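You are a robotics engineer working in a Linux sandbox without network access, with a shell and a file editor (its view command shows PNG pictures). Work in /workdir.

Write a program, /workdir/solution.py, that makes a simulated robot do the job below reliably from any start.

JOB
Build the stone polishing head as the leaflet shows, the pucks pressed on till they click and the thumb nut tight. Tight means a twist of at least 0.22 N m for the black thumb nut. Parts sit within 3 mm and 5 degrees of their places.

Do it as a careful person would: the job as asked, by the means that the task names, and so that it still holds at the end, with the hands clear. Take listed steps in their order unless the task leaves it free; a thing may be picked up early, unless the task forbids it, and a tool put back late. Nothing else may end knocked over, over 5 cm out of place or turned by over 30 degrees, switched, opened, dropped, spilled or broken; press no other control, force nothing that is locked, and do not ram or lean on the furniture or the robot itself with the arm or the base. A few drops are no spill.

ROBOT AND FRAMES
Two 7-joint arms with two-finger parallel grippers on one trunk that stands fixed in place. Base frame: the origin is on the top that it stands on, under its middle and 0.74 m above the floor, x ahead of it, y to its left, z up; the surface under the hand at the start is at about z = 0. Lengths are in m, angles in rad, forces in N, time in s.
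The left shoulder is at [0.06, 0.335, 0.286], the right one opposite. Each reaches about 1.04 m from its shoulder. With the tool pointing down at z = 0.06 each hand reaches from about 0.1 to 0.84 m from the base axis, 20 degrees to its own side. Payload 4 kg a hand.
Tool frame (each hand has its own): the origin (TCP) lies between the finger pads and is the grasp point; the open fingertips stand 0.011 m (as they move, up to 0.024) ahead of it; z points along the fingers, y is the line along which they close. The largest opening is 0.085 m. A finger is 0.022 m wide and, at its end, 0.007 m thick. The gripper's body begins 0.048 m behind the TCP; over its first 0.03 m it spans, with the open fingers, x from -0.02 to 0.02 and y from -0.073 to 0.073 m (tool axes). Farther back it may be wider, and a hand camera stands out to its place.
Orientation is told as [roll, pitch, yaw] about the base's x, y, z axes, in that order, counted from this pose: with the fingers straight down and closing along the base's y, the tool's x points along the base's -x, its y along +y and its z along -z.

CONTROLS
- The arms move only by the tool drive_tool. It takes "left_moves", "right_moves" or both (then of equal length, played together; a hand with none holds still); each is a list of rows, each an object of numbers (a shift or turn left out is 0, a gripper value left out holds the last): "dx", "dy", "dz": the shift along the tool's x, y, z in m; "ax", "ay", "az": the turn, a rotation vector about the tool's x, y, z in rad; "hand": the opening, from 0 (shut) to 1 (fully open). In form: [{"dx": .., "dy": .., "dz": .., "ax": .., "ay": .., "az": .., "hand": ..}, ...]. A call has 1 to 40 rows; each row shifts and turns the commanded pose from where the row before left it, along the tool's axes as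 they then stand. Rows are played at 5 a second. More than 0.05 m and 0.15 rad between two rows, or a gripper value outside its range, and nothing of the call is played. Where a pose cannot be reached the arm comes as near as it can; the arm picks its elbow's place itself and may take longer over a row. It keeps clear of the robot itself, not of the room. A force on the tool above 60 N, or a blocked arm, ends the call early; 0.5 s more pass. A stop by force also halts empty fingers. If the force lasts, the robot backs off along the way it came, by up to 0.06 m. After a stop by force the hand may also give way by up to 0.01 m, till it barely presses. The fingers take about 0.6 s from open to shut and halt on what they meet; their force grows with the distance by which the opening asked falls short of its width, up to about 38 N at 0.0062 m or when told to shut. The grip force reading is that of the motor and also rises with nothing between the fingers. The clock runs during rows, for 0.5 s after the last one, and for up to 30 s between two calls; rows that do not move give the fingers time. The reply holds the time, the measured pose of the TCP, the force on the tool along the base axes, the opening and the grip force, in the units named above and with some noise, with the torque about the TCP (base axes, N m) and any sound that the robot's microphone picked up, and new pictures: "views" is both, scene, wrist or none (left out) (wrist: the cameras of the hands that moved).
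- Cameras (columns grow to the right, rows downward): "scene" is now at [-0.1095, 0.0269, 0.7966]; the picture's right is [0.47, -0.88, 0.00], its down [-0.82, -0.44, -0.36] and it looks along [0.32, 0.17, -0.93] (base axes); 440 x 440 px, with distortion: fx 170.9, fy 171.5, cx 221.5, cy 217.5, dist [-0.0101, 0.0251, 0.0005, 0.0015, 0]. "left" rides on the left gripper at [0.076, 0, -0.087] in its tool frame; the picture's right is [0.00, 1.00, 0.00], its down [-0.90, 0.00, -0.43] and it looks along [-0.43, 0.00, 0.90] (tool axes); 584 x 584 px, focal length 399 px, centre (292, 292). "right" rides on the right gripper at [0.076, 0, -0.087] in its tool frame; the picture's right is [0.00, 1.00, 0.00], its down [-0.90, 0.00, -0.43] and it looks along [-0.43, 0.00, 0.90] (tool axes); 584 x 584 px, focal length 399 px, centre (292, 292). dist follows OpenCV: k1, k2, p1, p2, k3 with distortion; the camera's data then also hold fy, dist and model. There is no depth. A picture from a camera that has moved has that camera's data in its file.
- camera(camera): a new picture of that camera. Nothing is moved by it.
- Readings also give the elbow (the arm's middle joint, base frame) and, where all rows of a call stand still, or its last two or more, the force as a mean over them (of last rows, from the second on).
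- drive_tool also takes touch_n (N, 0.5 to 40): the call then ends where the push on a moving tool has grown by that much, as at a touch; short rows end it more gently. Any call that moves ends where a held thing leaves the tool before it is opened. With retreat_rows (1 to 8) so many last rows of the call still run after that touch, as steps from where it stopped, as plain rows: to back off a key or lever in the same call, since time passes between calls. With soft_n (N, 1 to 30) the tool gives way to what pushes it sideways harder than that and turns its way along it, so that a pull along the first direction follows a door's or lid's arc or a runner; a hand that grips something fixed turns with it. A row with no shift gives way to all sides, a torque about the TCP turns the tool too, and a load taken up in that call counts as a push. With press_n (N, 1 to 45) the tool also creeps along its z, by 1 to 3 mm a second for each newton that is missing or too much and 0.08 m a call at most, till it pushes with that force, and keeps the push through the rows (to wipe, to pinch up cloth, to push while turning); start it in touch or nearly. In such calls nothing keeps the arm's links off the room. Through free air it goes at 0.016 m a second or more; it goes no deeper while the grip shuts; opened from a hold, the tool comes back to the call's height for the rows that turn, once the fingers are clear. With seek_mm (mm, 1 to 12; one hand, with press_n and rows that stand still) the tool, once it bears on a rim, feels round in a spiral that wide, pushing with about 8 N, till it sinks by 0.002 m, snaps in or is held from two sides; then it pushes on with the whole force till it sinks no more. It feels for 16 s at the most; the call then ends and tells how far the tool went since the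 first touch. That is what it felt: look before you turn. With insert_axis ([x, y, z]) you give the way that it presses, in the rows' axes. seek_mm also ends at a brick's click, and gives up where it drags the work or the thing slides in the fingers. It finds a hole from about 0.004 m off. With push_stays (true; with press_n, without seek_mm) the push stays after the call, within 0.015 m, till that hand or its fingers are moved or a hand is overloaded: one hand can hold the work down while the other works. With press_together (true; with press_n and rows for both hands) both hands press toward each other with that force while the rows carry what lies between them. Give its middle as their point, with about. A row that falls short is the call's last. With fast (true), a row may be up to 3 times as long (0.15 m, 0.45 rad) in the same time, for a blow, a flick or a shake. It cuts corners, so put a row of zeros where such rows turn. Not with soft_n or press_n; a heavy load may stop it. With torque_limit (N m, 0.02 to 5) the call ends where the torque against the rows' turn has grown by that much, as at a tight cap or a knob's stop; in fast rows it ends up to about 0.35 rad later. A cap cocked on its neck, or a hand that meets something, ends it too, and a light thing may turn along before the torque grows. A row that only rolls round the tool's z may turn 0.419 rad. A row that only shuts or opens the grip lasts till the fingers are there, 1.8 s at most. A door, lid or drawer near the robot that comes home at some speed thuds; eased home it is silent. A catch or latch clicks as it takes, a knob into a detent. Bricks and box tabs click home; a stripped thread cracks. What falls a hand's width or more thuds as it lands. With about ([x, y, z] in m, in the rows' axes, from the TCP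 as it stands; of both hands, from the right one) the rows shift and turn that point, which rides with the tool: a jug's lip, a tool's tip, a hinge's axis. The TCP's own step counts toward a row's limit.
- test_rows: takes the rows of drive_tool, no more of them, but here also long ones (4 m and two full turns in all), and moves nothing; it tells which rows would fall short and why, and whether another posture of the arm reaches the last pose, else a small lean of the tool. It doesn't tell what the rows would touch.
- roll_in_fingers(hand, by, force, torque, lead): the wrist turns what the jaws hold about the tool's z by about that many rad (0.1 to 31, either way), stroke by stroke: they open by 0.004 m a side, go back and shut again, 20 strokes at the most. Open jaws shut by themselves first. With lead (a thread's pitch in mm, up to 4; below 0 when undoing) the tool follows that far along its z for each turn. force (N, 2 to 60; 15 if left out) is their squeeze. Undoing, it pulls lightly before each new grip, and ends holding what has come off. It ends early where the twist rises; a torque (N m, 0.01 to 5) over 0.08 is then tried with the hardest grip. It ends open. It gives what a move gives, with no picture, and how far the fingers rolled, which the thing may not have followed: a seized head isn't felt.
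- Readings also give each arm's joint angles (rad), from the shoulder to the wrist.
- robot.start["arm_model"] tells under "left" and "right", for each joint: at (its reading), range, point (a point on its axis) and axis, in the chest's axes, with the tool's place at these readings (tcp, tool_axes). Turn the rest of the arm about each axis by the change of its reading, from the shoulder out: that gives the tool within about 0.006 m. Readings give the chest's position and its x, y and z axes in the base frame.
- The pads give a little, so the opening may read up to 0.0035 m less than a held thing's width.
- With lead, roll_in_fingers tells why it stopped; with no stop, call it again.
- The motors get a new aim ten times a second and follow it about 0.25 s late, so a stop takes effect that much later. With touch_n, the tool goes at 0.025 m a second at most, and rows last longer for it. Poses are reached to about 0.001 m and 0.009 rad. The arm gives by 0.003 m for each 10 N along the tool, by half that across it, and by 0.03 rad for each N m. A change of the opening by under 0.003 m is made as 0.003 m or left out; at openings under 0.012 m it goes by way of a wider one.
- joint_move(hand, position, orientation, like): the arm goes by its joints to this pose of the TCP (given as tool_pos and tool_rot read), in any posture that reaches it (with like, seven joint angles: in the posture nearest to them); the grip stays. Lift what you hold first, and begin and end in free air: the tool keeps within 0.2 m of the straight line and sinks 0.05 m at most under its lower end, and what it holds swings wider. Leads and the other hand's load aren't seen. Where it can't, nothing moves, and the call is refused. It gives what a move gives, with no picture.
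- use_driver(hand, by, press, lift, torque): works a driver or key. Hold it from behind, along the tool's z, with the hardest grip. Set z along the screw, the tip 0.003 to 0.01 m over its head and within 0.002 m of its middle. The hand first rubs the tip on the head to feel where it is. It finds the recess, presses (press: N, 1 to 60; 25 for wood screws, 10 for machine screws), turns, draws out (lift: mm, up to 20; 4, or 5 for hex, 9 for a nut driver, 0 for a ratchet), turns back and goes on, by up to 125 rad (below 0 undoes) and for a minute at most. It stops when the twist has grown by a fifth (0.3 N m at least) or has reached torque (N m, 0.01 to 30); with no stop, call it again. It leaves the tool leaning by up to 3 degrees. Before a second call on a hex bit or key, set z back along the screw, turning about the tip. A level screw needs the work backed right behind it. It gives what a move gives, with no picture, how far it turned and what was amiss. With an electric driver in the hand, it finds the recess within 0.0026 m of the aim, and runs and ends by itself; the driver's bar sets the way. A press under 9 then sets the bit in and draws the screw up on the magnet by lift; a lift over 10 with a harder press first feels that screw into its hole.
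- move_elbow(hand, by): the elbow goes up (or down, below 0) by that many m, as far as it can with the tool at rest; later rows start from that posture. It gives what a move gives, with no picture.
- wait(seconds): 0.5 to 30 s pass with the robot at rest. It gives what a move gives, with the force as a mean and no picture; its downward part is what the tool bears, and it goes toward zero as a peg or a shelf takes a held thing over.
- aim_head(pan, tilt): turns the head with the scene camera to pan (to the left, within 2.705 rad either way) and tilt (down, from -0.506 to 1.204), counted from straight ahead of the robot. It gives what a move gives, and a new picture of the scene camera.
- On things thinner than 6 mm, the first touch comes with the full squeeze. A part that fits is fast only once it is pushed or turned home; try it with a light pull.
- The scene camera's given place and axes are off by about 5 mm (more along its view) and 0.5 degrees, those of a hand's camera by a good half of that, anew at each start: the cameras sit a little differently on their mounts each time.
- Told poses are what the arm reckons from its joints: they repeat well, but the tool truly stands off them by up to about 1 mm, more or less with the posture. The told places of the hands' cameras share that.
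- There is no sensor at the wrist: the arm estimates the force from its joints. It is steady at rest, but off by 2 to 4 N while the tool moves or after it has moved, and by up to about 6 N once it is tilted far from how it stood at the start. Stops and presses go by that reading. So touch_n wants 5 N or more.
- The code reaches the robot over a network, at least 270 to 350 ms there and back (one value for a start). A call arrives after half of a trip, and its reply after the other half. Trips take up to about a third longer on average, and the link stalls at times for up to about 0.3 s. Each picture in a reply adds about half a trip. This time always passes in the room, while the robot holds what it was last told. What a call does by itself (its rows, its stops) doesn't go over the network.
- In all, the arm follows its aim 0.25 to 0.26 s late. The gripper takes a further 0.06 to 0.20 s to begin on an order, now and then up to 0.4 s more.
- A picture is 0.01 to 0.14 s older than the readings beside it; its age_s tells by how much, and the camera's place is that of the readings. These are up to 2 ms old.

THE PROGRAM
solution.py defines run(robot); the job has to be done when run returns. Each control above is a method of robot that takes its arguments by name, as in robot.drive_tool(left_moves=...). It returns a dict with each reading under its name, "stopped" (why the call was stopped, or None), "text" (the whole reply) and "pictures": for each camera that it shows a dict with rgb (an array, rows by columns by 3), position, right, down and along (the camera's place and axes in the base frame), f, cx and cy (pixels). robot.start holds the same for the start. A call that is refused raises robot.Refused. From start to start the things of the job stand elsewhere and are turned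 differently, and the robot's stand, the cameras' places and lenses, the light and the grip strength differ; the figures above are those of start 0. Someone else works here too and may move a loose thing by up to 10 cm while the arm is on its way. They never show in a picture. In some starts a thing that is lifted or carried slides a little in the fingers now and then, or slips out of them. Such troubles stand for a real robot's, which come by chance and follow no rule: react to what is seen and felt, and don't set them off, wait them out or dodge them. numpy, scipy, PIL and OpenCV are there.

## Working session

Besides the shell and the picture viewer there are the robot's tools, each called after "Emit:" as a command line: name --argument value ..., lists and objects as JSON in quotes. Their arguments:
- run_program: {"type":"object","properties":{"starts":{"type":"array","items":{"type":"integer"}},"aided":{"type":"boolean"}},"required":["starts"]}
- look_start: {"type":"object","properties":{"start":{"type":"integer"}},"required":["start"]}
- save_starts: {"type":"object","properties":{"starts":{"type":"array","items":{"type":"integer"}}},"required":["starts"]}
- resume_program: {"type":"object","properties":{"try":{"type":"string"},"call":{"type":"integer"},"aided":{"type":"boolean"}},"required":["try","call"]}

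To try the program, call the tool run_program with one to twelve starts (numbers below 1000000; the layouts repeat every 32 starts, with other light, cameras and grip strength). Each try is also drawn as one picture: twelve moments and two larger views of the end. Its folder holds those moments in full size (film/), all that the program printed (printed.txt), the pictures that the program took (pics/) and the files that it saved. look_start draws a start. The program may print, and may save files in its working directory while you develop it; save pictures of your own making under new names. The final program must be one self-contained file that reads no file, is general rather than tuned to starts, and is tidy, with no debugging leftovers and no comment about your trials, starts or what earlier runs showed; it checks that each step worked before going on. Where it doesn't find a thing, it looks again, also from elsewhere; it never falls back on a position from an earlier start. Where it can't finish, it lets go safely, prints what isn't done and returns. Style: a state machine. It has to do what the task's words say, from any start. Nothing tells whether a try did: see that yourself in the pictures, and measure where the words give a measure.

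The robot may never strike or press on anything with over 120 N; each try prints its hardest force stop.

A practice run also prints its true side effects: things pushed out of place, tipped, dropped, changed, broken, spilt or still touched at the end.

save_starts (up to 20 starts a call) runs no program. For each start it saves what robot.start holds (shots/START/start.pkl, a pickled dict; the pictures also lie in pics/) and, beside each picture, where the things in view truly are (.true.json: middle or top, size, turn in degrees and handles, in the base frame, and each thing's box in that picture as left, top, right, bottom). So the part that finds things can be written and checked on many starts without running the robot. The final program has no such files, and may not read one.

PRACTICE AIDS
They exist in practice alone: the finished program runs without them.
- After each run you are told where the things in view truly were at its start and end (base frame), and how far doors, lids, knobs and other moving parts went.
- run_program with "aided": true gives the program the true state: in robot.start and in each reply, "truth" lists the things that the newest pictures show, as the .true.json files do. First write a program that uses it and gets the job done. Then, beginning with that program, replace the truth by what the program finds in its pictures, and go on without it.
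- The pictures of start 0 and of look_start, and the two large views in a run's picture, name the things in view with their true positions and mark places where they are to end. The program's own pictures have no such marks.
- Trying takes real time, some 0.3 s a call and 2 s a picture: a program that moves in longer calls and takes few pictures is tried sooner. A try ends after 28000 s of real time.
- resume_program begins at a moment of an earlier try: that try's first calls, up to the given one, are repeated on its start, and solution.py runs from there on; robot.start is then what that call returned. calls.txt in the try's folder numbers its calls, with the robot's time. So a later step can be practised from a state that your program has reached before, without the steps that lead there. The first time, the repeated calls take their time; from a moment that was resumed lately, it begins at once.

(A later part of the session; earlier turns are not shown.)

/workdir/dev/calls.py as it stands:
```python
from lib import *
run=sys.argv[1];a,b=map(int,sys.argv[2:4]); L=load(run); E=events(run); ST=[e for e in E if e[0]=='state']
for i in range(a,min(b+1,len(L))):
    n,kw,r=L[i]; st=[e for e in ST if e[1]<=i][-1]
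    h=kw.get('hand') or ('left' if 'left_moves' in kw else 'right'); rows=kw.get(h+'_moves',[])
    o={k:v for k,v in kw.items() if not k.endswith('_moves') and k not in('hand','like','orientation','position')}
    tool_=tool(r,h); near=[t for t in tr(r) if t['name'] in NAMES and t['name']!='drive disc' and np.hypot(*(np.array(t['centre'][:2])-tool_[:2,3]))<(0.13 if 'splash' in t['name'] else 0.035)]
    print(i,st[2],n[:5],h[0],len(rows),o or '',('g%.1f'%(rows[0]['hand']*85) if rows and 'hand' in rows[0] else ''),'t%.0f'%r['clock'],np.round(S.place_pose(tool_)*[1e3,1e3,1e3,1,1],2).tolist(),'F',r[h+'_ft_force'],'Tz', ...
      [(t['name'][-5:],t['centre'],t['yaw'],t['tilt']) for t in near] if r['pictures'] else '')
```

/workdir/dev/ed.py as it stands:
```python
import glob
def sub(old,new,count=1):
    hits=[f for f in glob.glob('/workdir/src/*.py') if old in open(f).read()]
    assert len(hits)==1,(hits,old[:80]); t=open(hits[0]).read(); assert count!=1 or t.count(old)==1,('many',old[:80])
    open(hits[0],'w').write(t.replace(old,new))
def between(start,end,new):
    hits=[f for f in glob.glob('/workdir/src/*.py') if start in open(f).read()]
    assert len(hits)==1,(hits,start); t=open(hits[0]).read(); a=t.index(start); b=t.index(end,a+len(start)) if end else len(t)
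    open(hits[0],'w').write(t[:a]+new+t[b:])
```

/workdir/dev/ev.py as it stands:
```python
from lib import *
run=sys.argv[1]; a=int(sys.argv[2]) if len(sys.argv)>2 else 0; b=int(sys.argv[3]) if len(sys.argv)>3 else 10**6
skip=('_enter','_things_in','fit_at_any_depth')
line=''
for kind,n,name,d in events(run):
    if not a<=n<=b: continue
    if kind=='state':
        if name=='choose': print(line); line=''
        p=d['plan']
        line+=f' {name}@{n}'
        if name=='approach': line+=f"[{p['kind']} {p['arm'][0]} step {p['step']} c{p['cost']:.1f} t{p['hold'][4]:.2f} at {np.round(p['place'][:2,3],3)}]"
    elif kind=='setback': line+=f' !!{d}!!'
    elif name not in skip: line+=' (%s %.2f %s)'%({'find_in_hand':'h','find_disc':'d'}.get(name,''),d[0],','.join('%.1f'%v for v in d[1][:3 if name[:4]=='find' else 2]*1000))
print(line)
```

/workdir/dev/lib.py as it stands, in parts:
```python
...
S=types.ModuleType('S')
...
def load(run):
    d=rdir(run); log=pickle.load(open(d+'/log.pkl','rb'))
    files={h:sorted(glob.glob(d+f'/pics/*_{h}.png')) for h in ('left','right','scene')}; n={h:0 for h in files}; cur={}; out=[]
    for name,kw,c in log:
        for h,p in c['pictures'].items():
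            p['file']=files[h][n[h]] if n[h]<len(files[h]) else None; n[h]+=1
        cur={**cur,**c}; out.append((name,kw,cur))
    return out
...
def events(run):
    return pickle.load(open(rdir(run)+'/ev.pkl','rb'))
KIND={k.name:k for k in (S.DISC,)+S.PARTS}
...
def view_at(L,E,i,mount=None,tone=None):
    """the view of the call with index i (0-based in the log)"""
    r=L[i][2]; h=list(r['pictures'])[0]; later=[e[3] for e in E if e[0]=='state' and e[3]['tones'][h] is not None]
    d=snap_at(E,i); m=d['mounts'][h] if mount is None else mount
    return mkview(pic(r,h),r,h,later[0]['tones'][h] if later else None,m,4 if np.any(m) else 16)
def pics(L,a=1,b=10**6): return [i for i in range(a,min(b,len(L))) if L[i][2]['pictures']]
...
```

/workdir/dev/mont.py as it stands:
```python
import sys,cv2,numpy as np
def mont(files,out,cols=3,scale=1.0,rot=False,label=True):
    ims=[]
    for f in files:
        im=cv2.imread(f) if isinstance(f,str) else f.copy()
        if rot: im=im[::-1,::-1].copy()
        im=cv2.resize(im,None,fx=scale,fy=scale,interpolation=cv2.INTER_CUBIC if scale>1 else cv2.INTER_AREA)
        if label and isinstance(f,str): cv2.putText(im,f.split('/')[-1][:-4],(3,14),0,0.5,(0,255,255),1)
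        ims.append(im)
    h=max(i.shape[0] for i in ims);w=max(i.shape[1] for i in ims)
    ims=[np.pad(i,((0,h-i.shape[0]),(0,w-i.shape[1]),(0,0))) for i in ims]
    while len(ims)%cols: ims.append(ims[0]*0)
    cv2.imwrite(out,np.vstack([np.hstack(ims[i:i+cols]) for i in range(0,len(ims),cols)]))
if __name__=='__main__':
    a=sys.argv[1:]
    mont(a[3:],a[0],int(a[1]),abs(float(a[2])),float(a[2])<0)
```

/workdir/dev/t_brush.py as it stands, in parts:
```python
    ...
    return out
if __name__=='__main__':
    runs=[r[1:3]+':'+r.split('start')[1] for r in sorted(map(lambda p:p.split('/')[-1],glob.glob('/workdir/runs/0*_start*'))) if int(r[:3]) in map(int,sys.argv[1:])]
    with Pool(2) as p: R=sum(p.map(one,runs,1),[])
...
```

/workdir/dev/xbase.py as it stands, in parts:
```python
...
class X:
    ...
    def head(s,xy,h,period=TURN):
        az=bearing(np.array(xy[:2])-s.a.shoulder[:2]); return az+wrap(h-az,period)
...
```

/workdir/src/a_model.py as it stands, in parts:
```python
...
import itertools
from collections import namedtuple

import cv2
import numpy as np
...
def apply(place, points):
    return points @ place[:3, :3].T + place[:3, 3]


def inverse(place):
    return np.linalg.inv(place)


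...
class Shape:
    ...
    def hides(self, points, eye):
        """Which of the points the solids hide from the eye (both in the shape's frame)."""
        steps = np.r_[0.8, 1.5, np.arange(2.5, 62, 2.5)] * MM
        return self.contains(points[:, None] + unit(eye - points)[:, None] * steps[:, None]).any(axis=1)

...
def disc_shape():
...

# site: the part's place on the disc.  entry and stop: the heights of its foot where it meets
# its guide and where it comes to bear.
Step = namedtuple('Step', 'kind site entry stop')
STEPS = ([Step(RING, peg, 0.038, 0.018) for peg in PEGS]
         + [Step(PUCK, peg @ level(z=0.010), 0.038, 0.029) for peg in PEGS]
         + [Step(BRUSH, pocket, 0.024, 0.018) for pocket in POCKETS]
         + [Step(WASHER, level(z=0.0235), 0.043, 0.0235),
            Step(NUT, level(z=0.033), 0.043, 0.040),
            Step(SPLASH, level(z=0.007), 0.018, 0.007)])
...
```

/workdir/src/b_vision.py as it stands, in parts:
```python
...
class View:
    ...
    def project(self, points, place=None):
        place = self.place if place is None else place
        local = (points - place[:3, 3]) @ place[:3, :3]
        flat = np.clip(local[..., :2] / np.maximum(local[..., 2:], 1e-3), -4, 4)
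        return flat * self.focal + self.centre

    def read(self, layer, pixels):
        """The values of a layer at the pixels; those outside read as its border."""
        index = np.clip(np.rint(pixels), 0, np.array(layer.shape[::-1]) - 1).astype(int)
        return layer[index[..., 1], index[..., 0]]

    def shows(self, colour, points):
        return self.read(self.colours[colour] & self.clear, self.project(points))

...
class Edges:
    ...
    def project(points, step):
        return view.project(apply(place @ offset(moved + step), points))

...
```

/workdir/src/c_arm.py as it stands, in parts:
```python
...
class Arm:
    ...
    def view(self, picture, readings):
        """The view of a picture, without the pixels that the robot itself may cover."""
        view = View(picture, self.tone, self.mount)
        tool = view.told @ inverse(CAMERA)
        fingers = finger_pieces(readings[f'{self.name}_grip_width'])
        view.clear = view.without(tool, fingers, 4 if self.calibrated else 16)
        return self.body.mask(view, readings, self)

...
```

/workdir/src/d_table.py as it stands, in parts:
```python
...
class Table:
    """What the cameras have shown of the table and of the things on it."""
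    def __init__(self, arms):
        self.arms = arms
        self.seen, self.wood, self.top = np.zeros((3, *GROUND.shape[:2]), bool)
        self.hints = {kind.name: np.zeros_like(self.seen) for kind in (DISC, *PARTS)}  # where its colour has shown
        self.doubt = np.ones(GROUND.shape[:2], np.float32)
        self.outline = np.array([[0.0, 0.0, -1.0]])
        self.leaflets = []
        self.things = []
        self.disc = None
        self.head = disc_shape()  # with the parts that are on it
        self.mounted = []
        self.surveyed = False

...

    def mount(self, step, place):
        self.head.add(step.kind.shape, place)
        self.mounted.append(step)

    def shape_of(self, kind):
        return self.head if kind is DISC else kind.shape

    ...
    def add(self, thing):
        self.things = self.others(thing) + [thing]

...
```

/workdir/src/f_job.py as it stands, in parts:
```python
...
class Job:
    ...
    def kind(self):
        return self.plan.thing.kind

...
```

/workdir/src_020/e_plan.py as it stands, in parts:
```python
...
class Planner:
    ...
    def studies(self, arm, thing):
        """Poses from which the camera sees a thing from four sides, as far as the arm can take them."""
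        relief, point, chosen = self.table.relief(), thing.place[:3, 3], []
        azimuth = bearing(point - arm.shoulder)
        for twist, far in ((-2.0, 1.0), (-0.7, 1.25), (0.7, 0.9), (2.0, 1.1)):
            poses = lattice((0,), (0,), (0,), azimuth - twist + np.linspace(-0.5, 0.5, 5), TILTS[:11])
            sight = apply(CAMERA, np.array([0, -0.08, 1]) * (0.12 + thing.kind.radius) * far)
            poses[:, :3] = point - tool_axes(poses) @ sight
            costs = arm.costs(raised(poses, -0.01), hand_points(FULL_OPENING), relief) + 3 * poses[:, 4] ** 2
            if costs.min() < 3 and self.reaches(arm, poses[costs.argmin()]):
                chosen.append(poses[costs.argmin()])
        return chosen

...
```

Emit:
run_program --starts '[68,70,49,50,52,85,54,56]' --aided true

```text
start 68: the program ran to its end; ended at 1028 s after 461 calls; force stops 0; side effects: none; picture: runs/022_start68/film.png
truly, at the start (base frame, m): drive disc middle [0.335, 0.374, 0.022], turned 98.0 degrees; red cushion ring middle [0.153, -0.036, 0.005], turned -126.0 degrees; red cushion ring middle [0.045, 0.149, 0.005], turned -92.0 degrees; red cushion ring middle [0.118, 0.117, 0.005], turned 126.0 degrees; blue brush block middle [0.358, 0.197, 0.017], turned 127.0 degrees; blue brush block middle [0.226, 0.114, 0.017], turned -74.0 degrees; blue brush block middle [0.485, -0.058, 0.017], turned 119.0 degrees; brass clamp washer middle [0.253, -0.036, 0.005], turned 143.0 degrees; yellow splash ring middle [0.332, 0.625, 0.014], turned 93.0 degrees; green polishing puck middle [0.156, 0.3, 0.011], turned -24.0 degrees; green polishing puck middle [0.433, 0.095, 0.011], turned -108.0 degrees; green polishing puck middle [0.334, 0.102, 0.011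], turned -167.0 degrees; black thumb nut middle [0.4, -0.003, 0.008], turned -66.0 degrees; polishing head leaflet middle [0.622, 0.222, 0.133], turned -78.0 degrees; blue lens middle [0.364, -0.325, 0.013], turned -90.0 degrees; white reflector middle [0.292, -0.325, 0.015], turned -90.0 degrees
truly, at the end (base frame, m): drive disc middle [0.335, 0.374, 0.022], turned 98.0 degrees; red cushion ring middle [0.265, 0.364, 0.023], turned -134.0 degrees; red cushion ring middle [0.362, 0.439, 0.023], turned -127.0 degrees; blue brush block middle [0.313, 0.323, 0.035], turned -111.0 degrees; blue brush block middle [0.562, -0.122, 0.017], turned -131.0 degrees; blue brush block middle [0.301, 0.417, 0.035], turned 127.0 degrees; brass clamp washer middle [0.335, 0.374, 0.028], turned -150.0 degrees; yellow splash ring middle [0.335, 0.374, 0.021], turned 72.0 degrees; green polishing puck middle [0.265, 0.364, 0.039], turned -17.0 degrees; green polishing puck middle [0.378, 0.319, 0.039], turned -91.0 degrees; green polishing puck middle [0.361, 0.439, 0.039], turned -109.0 degrees; black thumb nut middle [0.335, 0.374, 0.041], turned -16.0 degrees
approach: the brush block lies otherwise than it seemed
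approach: the brush block lies otherwise than it seemed
The polishing head is built.
calls 462 pics 92 cpu 80

start 70: the program ran to its end; ended at 1319 s after 658 calls; force stops 0; side effects: none; picture: runs/022_start70/film.png
truly, at the start (base frame, m): drive disc middle [0.233, 0.386, 0.022], turned -90.0 degrees; red cushion ring middle [0.482, 0.157, 0.005], turned -107.0 degrees; red cushion ring middle [0.105, 0.009, 0.005], turned -55.0 degrees; red cushion ring middle [0.204, 0.106, 0.005], turned -73.0 degrees; blue brush block middle [0.108, 0.202, 0.017], turned 65.0 degrees; blue brush block middle [0.377, 0.137, 0.017], turned -125.0 degrees; blue brush block middle [0.408, 0.329, 0.017], turned 93.0 degrees; brass clamp washer middle [0.169, -0.122, 0.005], turned 52.0 degrees; yellow splash ring middle [0.304, 0.652, 0.014], turned 0.0 degrees; green polishing puck middle [0.209, 0.201, 0.011], turned -66.0 degrees; green polishing puck middle [0.288, 0.01, 0.011], turned -30.0 degrees; green polishing puck middle [0.472, -0.034, 0.011], turned 18.0 degrees; black thumb nut middle [0.351, -0.13, 0.008], turned -20.0 degrees; polishing head leaflet middle [0.551, 0.423, 0.133], turned -94.0 degrees; blue lens middle [0.314, -0.275, 0.013], turned -90.0 degrees; white reflector middle [0.242, -0.275, 0.015], turned -90.0 degrees
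truly, at the end (base frame, m): drive disc middle [0.233, 0.386, 0.022], turned -90.0 degrees; red cushion ring middle [0.198, 0.447, 0.023], turned -6.0 degrees; red cushion ring middle [0.197, 0.326, 0.023], turned -45.0 degrees; blue brush block middle [0.178, 0.387, 0.035], turned -180.0 degrees; blue brush block middle [0.26, 0.433, 0.035], turned 60.0 degrees; blue brush block middle [0.26, 0.339, 0.035], turned -60.0 degrees; brass clamp washer middle [0.233, 0.385, 0.028], turned 173.0 degrees; yellow splash ring middle [0.233, 0.385, 0.021], turned -141.0 degrees; green polishing puck middle [0.198, 0.447, 0.039], turned 13.0 degrees; green polishing puck middle [0.198, 0.326, 0.039], turned -91.0 degrees; green polishing puck middle [0.303, 0.386, 0.039], turned 68.0 degrees; black thumb nut middle [0.233, 0.386, 0.041], turned 45.0 degrees
approach: the brush block lies otherwise than it seemed
approach: the brush block lies otherwise than it seemed
The polishing head is built.
calls 659 pics 94 cpu 82

start 49: the program ran to its end; ended at 1077 s after 468 calls; force stops 0; side effects: none; picture: runs/022_start49/film.png
truly, at the start (base frame, m): drive disc middle [0.263, 0.545, 0.022], turned 1.0 degrees; red cushion ring middle [0.245, 0.177, 0.005], turned 33.0 degrees; red cushion ring middle [0.143, 0.068, 0.005], turned 163.0 degrees; red cushion ring middle [0.556, 0.122, 0.005], turned -141.0 degrees; blue brush block middle [0.28, 0.381, 0.017], turned -21.0 degrees; blue brush block middle [0.206, 0.33, 0.017], turned -96.0 degrees; blue brush block middle [0.398, 0.228, 0.017], turned 64.0 degrees; brass clamp washer middle [0.468, 0.357, 0.005], turned 25.0 degrees; yellow splash ring middle [0.361, 0.806, 0.014],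 turned -162.0 degrees; green polishing puck middle [0.517, 0.272, 0.011], turned 0.0 degrees; green polishing puck middle [0.377, 0.331, 0.011], turned -102.0 degrees; green polishing puck middle [0.297, 0.06, 0.011], turned -59.0 degrees; black thumb nut middle [0.407, 0.028, 0.008], turned 24.0 degrees; polishing head leaflet middle [0.661, 0.538, 0.133], turned -98.0 degrees; blue lens middle [0.364, -0.125, 0.013], turned -90.0 degrees; white reflector middle [0.292, -0.125, 0.015], turned -90.0 degrees
truly, at the end (base frame, m): drive disc middle [0.263, 0.545, 0.022], turned 1.0 degrees; red cushion ring middle [0.203, 0.508, 0.023], turned 114.0 degrees; red cushion ring middle [0.324, 0.511, 0.023], turned -59.0 degrees; blue brush block middle [0.215, 0.571, 0.035], turned 151.0 degrees; blue brush block middle [0.264, 0.49, 0.035], turned -89.0 degrees; blue brush block middle [0.309, 0.574, 0.035], turned 31.0 degrees; brass clamp washer middle [0.262, 0.546, 0.028], turned 145.0 degrees; yellow splash ring middle [0.262, 0.545, 0.021], turned 140.0 degrees; green polishing puck middle [0.261, 0.615, 0.039], turned 60.0 degrees; green polishing puck middle [0.203, 0.508, 0.039], turned -51.0 degrees; green polishing puck middle [0.324, 0.512, 0.039], turned 22.0 degrees; black thumb nut middle [0.263, 0.545, 0.041], turned 170.0 degrees
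The polishing head is built.
calls 469 pics 90 cpu 73

start 50: the program ran to its end; ended at 1054 s after 461 calls; force stops 0; side effects: none; picture: runs/022_start50/film.png
truly, at the start (base frame, m): drive disc middle [0.332, 0.121, 0.022], turned 159.0 degrees; red cushion ring middle [0.414, -0.085, 0.005], turned 87.0 degrees; red cushion ring middle [0.222, -0.182, 0.005], turned -24.0 degrees; red cushion ring middle [0.071, -0.224, 0.005], turned -115.0 degrees; blue brush block middle [0.453, -0.165, 0.017], turned -142.0 degrees; blue brush block middle [0.332, -0.181, 0.017], turned -171.0 degrees; blue brush block middle [0.434, -0.277, 0.017], turned 6.0 degrees; brass clamp washer middle [0.279, -0.097, 0.005], turned 153.0 degrees; yellow splash ring middle [0.286, 0.439, 0.014], turned -125.0 degrees; green polishing puck middle [0.1, -0.033, 0.011], turned -165.0 degrees; green polishing puck middle [0.252, -0.256, 0.011], turned 170.0 degrees; green polishing puck middle [0.297, -0.334, 0.011], turned -91.0 degrees; black thumb nut middle [0.082, -0.14, 0.008], turned -32.0 degrees; polishing head leaflet middle [0.628, 0.066, 0.133], turned -84.0 degrees; blue lens middle [0.364, -0.525, 0.013], turned -90.0 degrees; white reflector middle [0.292, -0.525, 0.015], turned -90.0 degrees
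truly, at the end (base frame, m): drive disc middle [0.333, 0.12, 0.022], turned 159.0 degrees; red cushion ring middle [0.308, 0.055, 0.023], turned 126.0 degrees; red cushion ring middle [0.289, 0.174, 0.023], turned 124.0 degrees; blue brush block middle [0.427, -0.158, 0.017], turned -113.0 degrees; blue brush block middle [0.279, 0.112, 0.035], turned -170.0 degrees; blue brush block middle [0.352, 0.172, 0.035], turned 69.0 degrees; brass clamp washer middle [0.333, 0.121, 0.028], turned 170.0 degrees; yellow splash ring middle [0.333, 0.121, 0.021], turned 124.0 degrees; green polishing puck middle [0.308, 0.055, 0.039], turned 175.0 degrees; green polishing puck middle [0.402, 0.132, 0.039], turned -150.0 degrees; green polishing puck middle [0.288, 0.175, 0.039], turned 28.0 degrees; black thumb nut middle [0.333, 0.12, 0.041], turned -65.0 degrees
grasp: the fingers met something on the way to the brush block
The polishing head is built.
calls 462 pics 90 cpu 84

start 52: the program ran to its end; ended at 998 s after 431 calls; force stops 0; side effects: none; picture: runs/022_start52/film.png
truly, at the start (base frame, m): drive disc middle [0.334, 0.241, 0.022], turned -87.0 degrees; red cushion ring middle [0.188, -0.061, 0.005], turned 174.0 degrees; red cushion ring middle [0.194, -0.141, 0.005], turned -122.0 degrees; red cushion ring middle [0.13, 0.083, 0.005], turned -167.0 degrees; blue brush block middle [0.309, 0.049, 0.017], turned -130.0 degrees; blue brush block middle [0.419, -0.021, 0.017], turned 120.0 degrees; blue brush block middle [0.468, 0.077, 0.017], turned 160.0 degrees; brass clamp washer middle [0.387, -0.214, 0.005], turned 180.0 degrees; yellow splash ring middle [0.28, 0.531, 0.014], turned 144.0 degrees; green polishing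 puck middle [0.529, -0.106, 0.011], turned 42.0 degrees; green polishing puck middle [0.091, -0.192, 0.011], turned -164.0 degrees; green polishing puck middle [0.31, -0.27, 0.011], turned 3.0 degrees; black thumb nut middle [0.221, 0.05, 0.008], turned 124.0 degrees; polishing head leaflet middle [0.651, 0.177, 0.133], turned -82.0 degrees; blue lens middle [0.364, -0.425, 0.013], turned -90.0 degrees
truly, at the end (base frame, m): drive disc middle [0.334, 0.241, 0.022], turned -87.0 degrees; red cushion ring middle [0.296, 0.3, 0.023], turned 148.0 degrees; red cushion ring middle [0.302, 0.179, 0.023], turned 169.0 degrees; blue brush block middle [0.364, 0.196, 0.035], turned -57.0 degrees; blue brush block middle [0.359, 0.29, 0.035], turned 63.0 degrees; blue brush block middle [0.28, 0.237, 0.035], turned -177.0 degrees; brass clamp washer middle [0.335, 0.241, 0.028], turned -147.0 degrees; yellow splash ring middle [0.335, 0.24, 0.021], turned 107.0 degrees; green polishing puck middle [0.404, 0.245, 0.039], turned 66.0 degrees; green polishing puck middle [0.296, 0.299, 0.039], turned 161.0 degrees; green polishing puck middle [0.303, 0.178, 0.039], turned 37.0 degrees; black thumb nut middle [0.334, 0.241, 0.041], turned -164.0 degrees
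carry: stopped in row 9 (left hand): the held thing left the tool; the commanded pose is now the measured one
The polishing head is built.
calls 432 pics 91 cpu 91

start 85: the program ran to its end; ended at 1252 s after 559 calls; force stops 0; side effects: none; picture: runs/022_start85/film.png
truly, at the start (base frame, m): drive disc middle [0.249, 0.459, 0.022], turned -88.0 degrees; red cushion ring middle [0.413, 0.073, 0.005], turned 74.0 degrees; red cushion ring middle [0.152, 0.121, 0.005], turned -27.0 degrees; blue brush block middle [0.287, 0.277, 0.017], turned -165.0 degrees; blue brush block middle [0.054, 0.172, 0.017], turned 62.0 degrees; blue brush block middle [0.395, 0.209, 0.017], turned -143.0 degrees; brass clamp washer middle [-0.029, 0.164, 0.005], turned 97.0 degrees; yellow splash ring middle [0.175, 0.751, 0.014], turned -164.0 degrees; green polishing puck middle [0.414, 0.331, 0.011], turned 73.0 degrees; green polishing puck middle [0.253, 0.046, 0.011], turned 172.0 degrees; green polishing puck middle [-0.037, 0.325, 0.011], turned -116.0 degrees; black thumb nut middle [0.192, 0.237, 0.008], turned -173.0 degrees; polishing head leaflet middle [0.587, 0.539, 0.133], turned -96.0 degrees; blue lens middle [0.314, -0.175, 0.013], turned -90.0 degrees; white reflector middle [0.242, -0.175, 0.015], turned -90.0 degrees; parts rest middle [0.242, -0.175, 0.005], turned -90.0 degrees
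truly, at the end (base frame, m): drive disc middle [0.248, 0.459, 0.022], turned -88.0 degrees; red cushion ring middle [0.216, 0.397, 0.023], turned 107.0 degrees; red cushion ring middle [0.319, 0.463, 0.023], turned 116.0 degrees; blue brush block middle [0.195, 0.457, 0.035], turned -177.0 degrees; blue brush block middle [0.278, 0.413, 0.035], turned -57.0 degrees; blue brush block middle [0.274, 0.508, 0.035], turned 63.0 degrees; brass clamp washer middle [0.249, 0.46, 0.028], turned -60.0 degrees; yellow splash ring middle [0.248, 0.459, 0.021], turned 109.0 degrees; green polishing puck middle [0.211, 0.519, 0.039], turned 147.0 degrees; green polishing puck middle [0.318, 0.462, 0.039], turned -106.0 degrees; green polishing puck middle [0.216, 0.397, 0.039], turned 96.0 degrees; black thumb nut middle [0.248, 0.459, 0.041], turned -123.0 degrees
approach: the brush block lies otherwise than it seemed
The polishing head is built.
calls 560 pics 96 cpu 83

start 54: the program ran to its end; ended at 1087 s after 471 calls; force stops 0; side effects: none; picture: runs/022_start54/film.png
truly, at the start (base frame, m): drive disc middle [0.476, 0.03, 0.022], turned -179.0 degrees; red cushion ring middle [0.096, -0.002, 0.005], turned -26.0 degrees; red cushion ring middle [0.216, 0.194, 0.005], turned 157.0 degrees; red cushion ring middle [0.482, 0.258, 0.005], turned -116.0 degrees; blue brush block middle [0.176, -0.076, 0.017], turned -20.0 degrees; blue brush block middle [0.253, 0.278, 0.017], turned 126.0 degrees; blue brush block middle [0.118, 0.091, 0.017], turned 177.0 degrees; brass clamp washer middle [0.223, 0.077, 0.005], turned 90.0 degrees; yellow splash ring middle [0.723, 0.133, 0.014], turned 90.0 degrees; green polishing puck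 middle [0.314, 0.102, 0.011], turned 117.0 degrees; green polishing puck middle [0.279, -0.019, 0.011], turned 54.0 degrees; green polishing puck middle [0.236, -0.206, 0.011], turned -98.0 degrees; black thumb nut middle [0.089, -0.099, 0.008], turned 12.0 degrees; polishing head leaflet middle [0.591, -0.252, 0.133], turned 171.0 degrees
truly, at the end (base frame, m): drive disc middle [0.476, 0.03, 0.022], turned -179.0 degrees; red cushion ring middle [0.415, 0.064, 0.023], turned -134.0 degrees; blue brush block middle [0.523, 0.003, 0.035], turned -28.0 degrees; blue brush block middle [0.476, 0.085, 0.035], turned 91.0 degrees; blue brush block middle [0.43, 0.015, 0.041], turned -145.0 degrees; brass clamp washer middle [0.476, 0.031, 0.029], turned 52.0 degrees; yellow splash ring middle [0.476, 0.03, 0.021], turned 11.0 degrees; green polishing puck middle [0.536, 0.066, 0.039], turned 95.0 degrees; green polishing puck middle [0.415, 0.064, 0.039], turned 56.0 degrees; green polishing puck middle [0.476, -0.04, 0.039], turned -68.0 degrees; black thumb nut middle [0.476, 0.03, 0.043], turned 178.0 degrees
grasp: the cushion ring is not between the fingers
approach: stopped in row 3 (right hand): the held thing left the tool; the commanded pose is now the measured one
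The polishing head is built.
calls 472 pics 89 cpu 95

start 56: the program ran to its end; ended at 1006 s after 458 calls; force stops 0; side effects: none; picture: runs/022_start56/film.png
truly, at the start (base frame, m): drive disc middle [0.323, 0.448, 0.022], turned -93.0 degrees; red cushion ring middle [0.217, 0.166, 0.005], turned 151.0 degrees; red cushion ring middle [0.152, 0.27, 0.005], turned 100.0 degrees; red cushion ring middle [0.33, -0.077, 0.005], turned -125.0 degrees; blue brush block middle [0.375, 0.259, 0.017], turned -105.0 degrees; blue brush block middle [0.46, -0.006, 0.017], turned 52.0 degrees; blue brush block middle [0.081, 0.177, 0.017], turned 163.0 degrees; brass clamp washer middle [0.296, 0.218, 0.005], turned -16.0 degrees; yellow splash ring middle [0.273, 0.742, 0.014], turned -36.0 degrees; green polishing puck middle [0.465, 0.231, 0.011], turned 162.0 degrees; green polishing puck middle [0.259, 0.012, 0.011], turned 12.0 degrees; green polishing puck middle [0.338, 0.105, 0.011], turned 94.0 degrees; black thumb nut middle [0.442, 0.083, 0.008], turned 11.0 degrees; blue lens middle [0.364, -0.225, 0.013], turned -90.0 degrees; white reflector middle [0.292, -0.225, 0.015], turned -90.0 degrees; parts rest middle [0.292, -0.225, 0.005], turned -90.0 degrees
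truly, at the end (base frame, m): drive disc middle [0.323, 0.448, 0.022], turned -93.0 degrees; red cushion ring middle [0.285, 0.389, 0.023], turned -92.0 degrees; blue brush block middle [0.352, 0.494, 0.035], turned 57.0 degrees; blue brush block middle [0.349, 0.399, 0.035], turned -63.0 degrees; blue brush block middle [0.269, 0.45, 0.035], turned 178.0 degrees; brass clamp washer middle [0.323, 0.448, 0.028], turned 41.0 degrees; yellow splash ring middle [0.323, 0.447, 0.021], turned -28.0 degrees; green polishing puck middle [0.285, 0.389, 0.039], turned -170.0 degrees; green polishing puck middle [0.393, 0.445, 0.039], turned 90.0 degrees; green polishing puck middle [0.291, 0.51, 0.039], turned 172.0 degrees; black thumb nut middle [0.323, 0.448, 0.041], turned 60.0 degrees
The polishing head is built.
calls 459 pics 92 cpu 95
```

```bash
cd /workdir/dev; python3 verify.py 22; for r in 22:68 22:50 22:54; do echo == $r; python3 ev.py $r | grep -i -A1 brush | cut -c1-420; done
```

```text
22:49 12 seen, worst 1.5 mm 0 deg clicks 3 twists [0.36, 0.56] screw calls 82 maxF 26 []
22:50 12 seen, worst 242.6 mm 180 deg clicks 3 twists [0.32, 0.3, 0.38, 0.62] screw calls 76 maxF 32 []
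22:52 12 seen, worst 1.4 mm 0 deg clicks 3 twists [0.42, 0.54] screw calls 64 maxF 23 []
22:54 12 seen, worst 13.7 mm 10 deg clicks 3 twists [0.31, 0.33, 0.33, 0.51, 0.38] screw calls 76 maxF 23 []
22:56 12 seen, worst 1.3 mm 1 deg clicks 3 twists [0.51, 0.45] screw calls 64 maxF 25 []
22:68 12 seen, worst 506.0 mm 180 deg clicks 3 twists [0.45, 0.52] screw calls 64 maxF 20 []
22:70 12 seen, worst 1.2 mm 0 deg clicks 3 twists [0.26, 0.61, 0.58] screw calls 238 maxF 25 []
22:85 12 seen, worst 1.9 mm 1 deg clicks 3 twists [0.01, 0.02, 0.48, 0.44] screw calls 88 maxF 23 []
== 22:68
 choose@232 approach@232[brush block l step 8 c0.4 t0.00 at [0.229 0.102]] ( 0.80 1.5,-0.1) ( 0.80 -0.0,0.0) grasp@238 (h 0.97 -0.1,0.1,0.0) carry@243 align@247 (h 0.53 0.0,0.0,-0.4) (d 0.74 -0.4,-0.1,0.3) (h 0.72 0.0,0.0,-0.8) (d 0.76 -0.1,-0.1,0.2) insert@251 release@252 check@254 (d 0.78 0.0,-0.1,0.1) ( 0.69 0.3,0.1) (d 0.74 -0.2,0.2,0.0) ( 0.67 0.3,-0.3)
 choose@260 approach@260[brush block l step 6 c0.5 t0.00 at [ 0.479 -0.048]] !!the brush block lies otherwise than it seemed!! recover@267
 choose@269 approach@269[brush block l step 7 c0.5 t0.10 at [0.349 0.208]] ( 0.85 -2.5,0.8) ( 0.85 0.0,0.0) grasp@273 (h 0.89 0.5,-0.1,0.0) carry@278 align@282 (h 0.77 0.0,0.5,-0.8) (d 0.69 0.1,0.4,-0.3) (h 0.70 0.0,-0.2,0.2) (d 0.74 0.2,0.1,0.1) insert@285 release@286 check@288 (d 0.68 0.0,-0.2,-0.3) ( 0.50 0.1,-0.4) (d 0.76 0.2,-0.3,-0.2) ( 0.89 0.4,-0.0)
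 choose@294 approach@294[brush block l step 6 c0.6 t0.10 at [ 0.495 -0.045]] !!the brush block lies otherwise than it seemed!! recover@300
 choose@302 approach@302[brush block l step 6 c1.8 t0.29 at [ 0.479 -0.046]] ( 0.89 -3.3,1.3) ( 0.89 0.0,0.0) grasp@307 (h 0.79 -0.2,0.1,0.0) carry@312 align@316 (h 0.95 -0.0,0.2,-0.0) (d 0.78 0.4,-0.3,-0.1) (h 0.95 -0.0,-0.1,-0.1) (d 0.72 -0.2,-0.1,0.3) insert@320 release@321 check@323 (d 0.79 0.1,0.0,0.0) ( 0.73 -0.0,-0.2) (d 0.65 -0.3,0.3,-0.1) ( 0.62 -0.3,-0.2)
 choose@328 approach@328[washer l step 9 c1.0 t0.00 at [ 0.254 -0.035]] ( 0.84 1.1,-1.7) ( 0.86 -0.0,0.1) grasp@333 (h 0.79 0.8,0.1,0.0) carry@338 align@342 (h 0.71 0.0,0.1,-0.2) (d 0.72 -0.3,0.2,-0.2) (h 0.69 -0.0,0.3,0.5) (d 0.79 0.1,0.2,-0.2) insert@345 release@346 check@348 (d 0.71 0.2,-0.2,-0.2) ( 0.65 -0.2,0.1)
== 22:50
 choose@216 approach@216[brush block l step 7 c0.4 t0.00 at [ 0.442 -0.174]] ( 0.82 2.0,0.7) ( 0.82 -0.1,-0.0) grasp@225 (h 1.00 -0.2,-0.0,0.0) carry@230 align@234 (h 0.75 -0.0,0.2,-0.6) (d 0.71 0.1,0.7,0.5) (h 0.68 -0.0,0.2,0.3) (d 0.78 0.0,0.0,0.2) insert@237 release@238 check@240 (d 0.75 0.1,-0.2,0.5) ( 0.77 0.2,-0.0) (d 0.75 0.2,0.2,-0.0) ( 0.72 0.3,-0.3)
 choose@248 approach@248[brush block l step 6 c0.4 t0.00 at [ 0.319 -0.184]] ( 0.52 2.3,-0.7) ( 0.55 0.1,-0.3) grasp@253 !!the fingers met something on the way to the brush block!! recover@255
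 choose@257 approach@261[brush block r step 8 c0.6 t0.00 at [ 0.448 -0.276]] ( 0.86 2.4,1.2) ( 0.86 0.0,0.0) grasp@265 (h 0.83 -0.5,0.5,0.0) carry@270 align@274 (h 0.89 -0.0,-0.0,-0.2) (d 0.75 0.1,0.8,0.3) (h 0.75 0.0,-0.1,-1.4) (d 0.61 0.1,-0.3,0.1) insert@277 release@279 check@281 (d 0.69 -0.2,0.1,0.2) ( 0.56 0.0,-0.1) (d 0.65 0.3,0.1,0.3) ( 0.86 0.4,0.1)
 choose@287 approach@287[brush block r step 6 c0.4 t0.00 at [ 0.319 -0.183]] ( 0.84 -3.1,-1.1) ( 0.88 0.0,-0.0) grasp@292 (h 0.79 -0.1,0.4,0.0) carry@297 align@300 (h 0.73 0.0,0.3,-0.3) (d 0.62 -0.5,-0.1,0.1) (h 0.71 -0.0,-0.1,-0.1) (d 0.64 0.0,-0.3,0.6) insert@303 release@305 check@307 (d 0.63 -0.2,0.1,-0.1) ( 0.77 0.0,0.5) (d 0.62 0.1,-0.1,0.4) ( 0.66 0.2,-0.2)
 choose@312 approach@312[washer r step 9 c1.0 t0.00 at [ 0.277 -0.097]] ( 0.73 1.4,1.5) ( 0.83 -0.5,-0.1) grasp@316 (h 0.78 0.7,-0.7,0.0) carry@321 align@324 (h 0.75 -0.0,-0.0,0.5) (d 0.76 0.3,0.2,-0.0) (h 0.69 -0.0,-0.1,0.0) (d 0.76 -0.0,0.2,0.2) insert@327 release@328 check@330 (d 0.73 -0.2,-0.0,0.1) ( 0.67 -0.1,-0.1)
== 22:54
 choose@223 approach@223[brush block l step 6 c0.3 t0.00 at [ 0.189 -0.081]] ( 0.88 2.7,-3.0) ( 0.88 0.0,0.0) grasp@227 (h 0.81 -0.4,-0.2,0.0) carry@232 align@235 (h 0.86 -0.0,-0.0,0.1) (d 0.76 0.1,-0.2,0.7) (h 0.78 -0.0,-0.0,-0.4) (d 0.76 -0.1,0.2,0.4) insert@239 release@241 check@243 (d 0.81 0.1,-0.8,0.5) ( 0.75 0.4,-0.1) (d 0.78 -0.1,-0.4,-0.1) ( 0.98 -0.4,-0.2)
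 choose@249 approach@254[brush block r step 8 c0.6 t0.00 at [0.104 0.093]] ( 0.92 -3.5,-0.6) ( 0.92 0.0,0.0) grasp@259 (h 0.95 -0.2,1.3,0.0) carry@264 align@268 (h 0.84 0.0,-0.1,-0.9) (d 0.75 0.4,0.1,-0.0) (h 0.81 -0.0,-0.2,-0.1) (d 0.71 0.3,-0.3,0.0) (h 0.84 0.0,0.0,0.1) (d 0.71 -0.0,-0.1,0.3) insert@274 release@276 check@278 (d 0.76 -0.0,0.2,0.0) ( 0.64 0.1,0.5) (d 0.72 0.0,-0.1,-0.0) ( 0.90 0.6,0.2)
 choose@286 approach@286[brush block r step 7 c0.1 t0.00 at [0.243 0.283]] !!stopped in row 3 (right hand): the held thing left the tool; the commanded pose is now the measured one!! recover@289
 choose@291 approach@291[brush block r step 7 c1.1 t0.10 at [0.243 0.283]] ( 0.94 -2.5,0.8) ( 0.91 -0.0,0.0) grasp@297 (h 0.82 0.3,0.1,0.0) carry@302 align@306 (h 0.97 -0.0,-0.3,1.0) (d 0.60 0.4,0.8,-0.2) (h 0.92 -0.0,0.2,-1.3) (d 0.69 0.2,0.2,0.3) insert@310 release@311 check@313 (d 0.60 -0.1,-0.1,-0.1) ( 0.80 0.2,-0.3) (d 0.70 -0.4,-0.2,0.6) ( 0.94 0.2,-0.4)
 choose@319 approach@319[washer r step 9 c0.9 t0.00 at [0.221 0.077]] ( 0.82 1.3,1.9) ( 0.81 -0.2,-0.3) grasp@326 (h 0.86 0.5,0.7,0.0) carry@331 align@335 (h 0.83 -0.0,-0.0,-0.1) (d 0.71 -0.2,-0.5,-0.1) (h 0.72 0.0,-0.1,0.4) (d 0.73 0.4,0.1,0.1) insert@339 release@341 check@343 (d 0.70 -0.2,0.1,0.0) ( 0.78 0.1,0.5)
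```

```bash
cd /workdir/dev; python3 calls.py 22:54 274 292 | cut -c1-230; python3 calls.py 22:68 252 268 | cut -c1-230;  python3 calls.py 22:50 238 256 | cut -c1-230
```

```text
274 insert drive r 9 {'touch_n': 8.0}  t606 [416.9, -5.3, 53.4, 0.52, 0.01] F [-1.1, 0.2, 0.5] Tz 0.15 w28.2 stopped in row 6 (right hand): the force on the tool changed by as much as was asked; the commanded pose now l  
275 insert drive r 3 {'press_n': 12, 'seek_mm': 3, 'insert_axis': [0.004999979166692708, -0.0019999736667356827, 0.9999855000517082]}  t618 [416.8, -6.9, 49.3, 0.53, 0.02] F [1.8, 1.4, 0.0] Tz 0.16 w28.2 stopped in row 3 (right ha
276 release drive r 1  g35.0 t619 [416.8, -6.9, 49.3, 0.53, 0.02] F [1.9, 1.1, -0.8] Tz 0.16 w34.9   
277 release drive r 5   t621 [416.9, -7.7, 99.0, 0.53, 0.02] F [1.8, 0.9, -0.8] Tz 0.08 w35.2   
278 check drive r 1  g63.0 t623 [416.8, -7.7, 98.7, 0.53, 0.02] F [1.9, 0.9, -0.8] Tz 0.08 w63.4   
279 check drive r 1 {'views': 'wrist'}  t624 [416.8, -7.7, 98.8, 0.53, 0.02] F [1.8, 0.8, -0.7] Tz 0.07 w63.4   [('block', [0.429, 0.002, 0.035], -149.0, 0)]
280 check drive r 8   t627 [422.6, -12.9, 96.2, 1.38, 0.06] F [-0.5, 0.0, -0.6] Tz 0.06 w63.4   
281 check move_ r 0 {'by': 0.2}  t629 [422.7, -12.7, 96.4, 1.38, 0.06] F [-0.6, -0.1, 0.6] Tz 0.03 w63.4  ['right hand out of reach, approached as far as the arm can: row 1'] 
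282 check drive r 8   t631 [427.1, -18.3, 92.9, 2.24, 0.1] F [-0.2, -0.3, -1.1] Tz 0.09 w63.4   
283 check move_ r 0 {'by': 0.2}  t633 [426.9, -18.1, 93.1, 2.24, 0.1] F [-0.1, 1.0, 0.7] Tz 0.03 w63.4  ['right hand out of reach, approached as far as the arm can: row 1'] 
284 check drive r 2   t634 [427.6, -18.7, 71.4, 2.24, 0.1] F [1.4, 0.5, 0.7] Tz 0.01 w63.4   
285 check drive r 1 {'views': 'wrist'}  t635 [427.8, -18.7, 71.6, 2.24, 0.1] F [1.5, 0.4, 0.6] Tz 0.02 w63.4   [('block', [0.429, 0.002, 0.035], -149.0, 0)]
286 approach drive r 1  g40.0 t637 [427.4, -19.0, 71.8, 2.24, 0.1] F [1.5, 0.4, 0.6] Tz 0.01 w46.7   
287 approach drive r 2   t639 [427.1, -18.8, 93.1, 2.24, 0.1] F [0.3, -1.0, -1.2] Tz 0.01 w46.7   
288 approach drive r 12   t640 [408.2, 53.9, 93.0, 2.23, 0.08] F [1.4, 0.7, 1.2] Tz 0.1 w39.7 stopped in row 3 (right hand): the held thing left the tool; the commanded pose is now the measured one  
289 recover drive r 1  g45.7 t642 [408.1, 53.9, 92.8, 2.23, 0.08] F [1.2, 0.7, 0.3] Tz 0.08 w45.4   
290 recover drive r 4   t643 [408.2, 53.4, 128.0, 2.23, 0.08] F [-0.3, 0.0, -2.1] Tz 0.13 w45.4   
291 approach drive r 1  g40.0 t645 [408.1, 53.5, 128.9, 2.23, 0.08] F [0.2, -0.1, -1.7] Tz 0.09 w40.3   
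292 approach drive r 14   t649 [344.7, 174.0, 110.1, 0.65, 0.09] F [1.0, 0.4, -0.8] Tz -0.08 w40.3   
252 release drive l 1  g35.0 t551 [401.4, 383.4, 49.3, 0.15, 0.0] F [-0.1, 0.5, 1.0] Tz 0.15 w34.8   
253 release drive l 5   t553 [401.5, 383.6, 98.8, 0.15, -0.0] F [-1.1, 0.2, -0.5] Tz -0.14 w34.8   
254 check drive l 1  g63.0 t555 [401.6, 383.7, 98.9, 0.15, 0.0] F [-0.9, 0.2, -0.4] Tz -0.14 w62.9   
255 check drive l 1 {'views': 'wrist'}  t556 [401.6, 383.7, 98.9, 0.15, 0.0] F [-1.0, 0.0, -0.4] Tz -0.14 w62.9   [('block', [0.389, 0.381, 0.035], 8.0, 0)]
256 check drive l 8   t559 [403.1, 374.4, 95.9, 0.96, 0.06] F [-0.6, 0.4, 0.8] Tz -0.02 w62.9   
257 check drive l 7   t561 [403.8, 366.0, 93.1, 1.66, 0.1] F [-0.8, 0.3, 0.2] Tz 0.03 w62.9   
258 check drive l 2   t563 [402.8, 366.4, 71.1, 1.65, 0.1] F [-1.1, -0.6, 1.7] Tz -0.03 w62.9   
259 check drive l 1 {'views': 'wrist'}  t564 [402.9, 366.3, 71.3, 1.65, 0.1] F [-1.2, -0.4, 1.9] Tz -0.03 w62.9   [('block', [0.389, 0.381, 0.035], 8.0, 0)]
260 approach drive l 1  g40.0 t566 [403.6, 366.3, 71.6, 1.65, 0.1] F [-0.5, -0.5, 0.9] Tz 0.0 w46.8   
261 approach drive l 2   t568 [403.3, 366.4, 93.4, 1.65, 0.1] F [-1.0, 0.0, 0.9] Tz -0.14 w46.8   
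262 approach drive l 12   t571 [493.0, 189.6, 92.2, 0.28, 0.05] F [-0.4, 0.2, 0.2] Tz 0.06 w46.8   
263 approach drive l 12   t574 [478.9, -47.7, 92.6, -1.09, -0.0] F [-0.5, 1.5, 0.0] Tz -0.01 w46.8   
264 approach move_ l 0 {'by': 0.2}  t576 [479.1, -47.6, 93.1, -1.09, -0.0] F [-0.5, 0.4, 0.0] Tz -0.1 w46.8  ['left hand out of reach, approached as far as the arm can: row 1'] 
265 approach drive l 2   t577 [480.0, -49.0, 86.0, -1.1, 0.0] F [-3.1, 0.8, 9.1] Tz 0.08 w46.8   
266 approach drive l 1 {'views': 'wrist'}  t578 [480.2, -48.9, 86.0, -1.1, 0.0] F [-2.9, 0.5, 8.6] Tz 0.07 w46.8   [('block', [0.501, -0.06, 0.051], -150.0, 4), ('block', [0.485, -0.058, 0.017], 119.0, 0)]
267 recover drive l 1  g52.8 t580 [480.2, -48.8, 86.0, -1.1, -0.0] F [-2.1, 0.6, 0.8] Tz 0.08 w52.8   
268 recover drive l 4   t582 [479.9, -47.2, 123.2, -1.1, -0.0] F [0.0, 0.8, 0.2] Tz 0.05 w52.8   
238 release drive l 1  g35.0 t530 [376.0, 67.0, 48.9, -0.88, 0.0] F [-1.3, 0.0, 1.4] Tz 0.1 w34.9   
239 release drive l 5   t532 [376.3, 67.2, 99.0, -0.88, -0.0] F [-0.5, -0.9, -0.3] Tz 0.05 w34.9   
240 check drive l 1  g63.0 t533 [376.3, 67.2, 98.7, -0.88, 0.0] F [-0.5, -0.9, -0.2] Tz 0.05 w62.8   
241 check drive l 1 {'views': 'wrist'}  t534 [376.3, 67.2, 98.8, -0.88, 0.0] F [-0.5, -0.8, -0.2] Tz 0.05 w62.8   [('block', [0.367, 0.078, 0.035], -51.0, 0)]
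242 check drive l 8   t537 [370.3, 60.6, 96.3, -0.03, 0.05] F [-1.8, -0.9, -1.7] Tz -0.01 w62.8   
243 check move_ l 0 {'by': 0.2}  t539 [370.4, 61.6, 96.3, -0.03, 0.05] F [-1.8, -1.5, 0.7] Tz 0.09 w62.8  ['left hand out of reach, approached as far as the arm can: row 1'] 
244 check drive l 8   t541 [363.0, 54.8, 93.1, 0.81, 0.1] F [-0.2, -1.1, -0.1] Tz -0.26 w62.8   
245 check move_ l 0 {'by': 0.2}  t542 [363.8, 54.9, 92.7, 0.81, 0.1] F [-0.3, -2.5, -0.2] Tz -0.04 w62.8  ['left hand out of reach, approached as far as the arm can: row 1'] 
246 check drive l 2   t544 [363.7, 55.4, 71.4, 0.81, 0.1] F [0.5, -0.7, -1.4] Tz -0.01 w62.8   
247 check drive l 1 {'views': 'wrist'}  t545 [363.7, 55.3, 71.7, 0.81, 0.1] F [0.5, -0.7, -1.5] Tz -0.01 w62.8   [('block', [0.367, 0.078, 0.035], -51.0, 0)]
248 approach drive l 1  g40.0 t547 [363.3, 55.6, 72.4, 0.81, 0.11] F [-1.9, -0.6, 1.2] Tz 0.02 w46.8   
249 approach drive l 2   t549 [363.6, 55.1, 92.8, 0.81, 0.11] F [-0.2, 0.0, 1.0] Tz -0.12 w46.8   
250 approach drive l 9   t551 [318.1, -183.7, 92.2, 0.17, -0.0] F [-0.7, 0.4, -1.4] Tz 0.14 w46.8   
251 approach drive l 2   t552 [320.3, -185.3, 86.5, 0.17, -0.01] F [-2.5, 0.2, 8.7] Tz 0.12 w46.8   
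252 approach drive l 1 {'views': 'wrist'}  t554 [320.6, -185.5, 86.5, 0.17, -0.01] F [-2.1, -0.3, 8.3] Tz 0.1 w46.8   [('block', [0.341, -0.169, 0.051], -87.0, 6), ('block', [0.333, -0.181, 0.017], -171.0, 0)]
253 grasp drive l 2   t556 [323.2, -185.1, 88.2, 0.16, -0.02] F [-1.0, 3.1, 31.6] Tz -0.01 w42.8   
254 grasp drive l 15 {'touch_n': 8.0}  t557 [323.5, -186.1, 89.4, 0.16, -0.02] F [-2.4, 0.5, 4.2] Tz -0.07 w37.6 stopped in row 3 (left hand): the force on the tool changed by as much as was asked; the commanded pose now li  
255 recover drive l 1  g43.6 t559 [323.7, -186.4, 88.8, 0.16, -0.02] F [-1.5, 0.6, -0.1] Tz -0.09 w43.7   
256 recover drive l 4   t560 [323.3, -185.1, 127.1, 0.16, -0.02] F [-0.9, -0.9, -2.3] Tz -0.02 w43.7   
```

```bash
cd /workdir/dev; python3 - <<'EOF'
from ed import *
sub("(0.12 + thing.kind.radius) * far)","max(0.12 + thing.kind.radius, 0.2) * far)")
sub('''        """Poses from which the camera sees a thing from four sides, as far as the arm can take them."""''','''        """Poses, high enough to clear all parts, from which the camera sees a thing from up to four sides."""''')
between("# site: the part's place on the disc.","STEPS = (",'''
@dataclass(eq=False)
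class Step:
    """A step of the leaflet."""
    kind: Kind
    site: np.ndarray  # the part's place on the disc
    entry: float  # the height of its foot where it meets its guide
    stop: float  # and where it comes to bear


''')
sub("from collections import namedtuple\n","from collections import namedtuple\nfrom dataclasses import dataclass\n")
sub("        self.mounted = []\n","        self.mounted = {}  # the steps that are done, each with its part's place on the disc\n")
between("    def mount(self, step, place):","    def shape_of(",'''    def mount(self, mounted):
        self.mounted, self.head = mounted, disc_shape()
        for step, place in mounted.items():
            self.head.add(step.kind.shape, place)

    def is_empty(self, view, step):
        """Whether a view shows that the part of a finished step has left its place."""
        colour, points = step.kind.shape.marks[0]
        points = apply(step.site, points)
        points = apply(self.disc, points[~self.head.hides(points, apply(inverse(self.disc), view.eye))])
        count = view.read(view.clear, view.project(points)).sum()
        return count >= 8 and view.shows(colour, points).sum() < 0.1 * count

''')
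EOF
cat > t_empty.py <<'EOF'
from lib import *
from multiprocessing import Pool
def one(run):
    L=load(run);E=events(run);ST=[e for e in E if e[0]=='state'];out=[]
    for i in pics(L):
        k=max(j for j,e in enumerate(ST) if e[1]<=i); st=ST[k]; d=st[3]
        if st[2]!='check': continue
        v=view_at(L,E,i); tb=S.Table([]); tb.disc=ST[k+1][3]['disc']
        if tb.disc is None: continue
        tb.mount({s:s.site for j,s in enumerate(S.STEPS) if j not in d['todo'] or j==d['plan']['step']})
        for step in tb.mounted:
            colour, points = step.kind.shape.marks[0]
            points = S.apply(step.site, points)
            points = S.apply(tb.disc, points[~tb.head.hides(points, S.apply(S.inverse(tb.disc), v.eye))])
            n=v.read(v.clear, v.project(points)).sum(); out.append((step.kind.name,run,i,S.STEPS.index(step),n,v.shows(colour,points).sum()/max(n,1)))
    return out
if __name__=='__main__':
    runs=[r[1:3]+':'+r.split('start')[1] for r in sorted(map(lambda p:p.split('/')[-1],glob.glob('/workdir/runs/0*_start*'))) if int(r[:3]) in map(int,sys.argv[1:])]
    with Pool(2) as p: R=sum(p.map(one,runs,1),[])
    for k in KIND:
        Q=[r for r in R if r[0]==k and r[4]>=8]
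        if not Q: continue
        print(k,len(Q),'of',sum(r[0]==k for r in R),np.percentile([r[5] for r in Q],[0,1,5,50]).round(2))
        print('    ',[(*r[1:4],int(r[4]),round(float(r[5]),2)) for r in Q if r[5]<0.3][:30])
EOF
python3 t_empty.py 18 20 21 22; python3 t_brush.py 22 | grep -A12 brush
```

```text
splash ring 30 of 30 [0.96 0.96 0.98 1.  ]
     []
cushion ring 277 of 1236 [0.9  0.91 0.92 0.96]
     []
puck 710 of 909 [0.77 0.81 0.84 0.94]
     []
brush block 415 of 568 [0.   0.   0.36 1.  ]
     [('22:50', 282, 7, 13, 0.0), ('22:50', 286, 7, 14, 0.0), ('22:50', 308, 7, 12, 0.0), ('22:50', 311, 7, 12, 0.0), ('22:50', 331, 7, 9, 0.0), ('22:50', 435, 7, 10, 0.0), ('22:50', 459, 7, 10, 0.0), ('22:50', 459, 8, 10, 0.0), ('22:54', 446, 8, 8, 0.12), ('22:54', 469, 6, 9, 0.22), ('22:54', 469, 8, 10, 0.0), ('22:68', 289, 8, 11, 0.0), ('22:68', 327, 8, 16, 0.0), ('22:68', 436, 8, 10, 0.0), ('22:68', 459, 8, 10, 0.0)]
washer 100 of 100 [0.35 0.4  0.79 0.9 ]
     []
thumb nut 65 of 65 [0.   0.18 0.96 1.  ]
     [('22:56', 456, 10, 18, 0.0), ('22:70', 656, 10, 18, 0.28)]
brush block 48 share [0.49 0.51 0.75] rise [-1.2 -0.9  0.1  1.3  2.2] disc share 0.59
washer 5 share [0.84 0.84 0.88] rise [-0.9 -0.8 -0.5  0.3  0.4] disc share 0.67
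     ('22:50', 331, 'choose') [ 0.67 -1.27  0.5   5.    0.73  0.   -0.09 -0.1  -1.34]
     ('22:54', 344, 'choose') [0.78 2.19 2.   4.   0.7  0.01 0.06 0.51 2.04]
     ('22:68', 349, 'choose') [ 0.65  0.86 -0.    7.    0.71 -0.01 -0.23  0.14  0.86]
thumb nut 7 share [0.74 0.74 0.76] rise [0.  0.1 0.4 0.7 0.7] disc share 0.61
     ('22:54', 446, 'choose') [ 0.82  2.12  1.5   0.    0.67  0.   -0.14  0.09  2.1 ]
```

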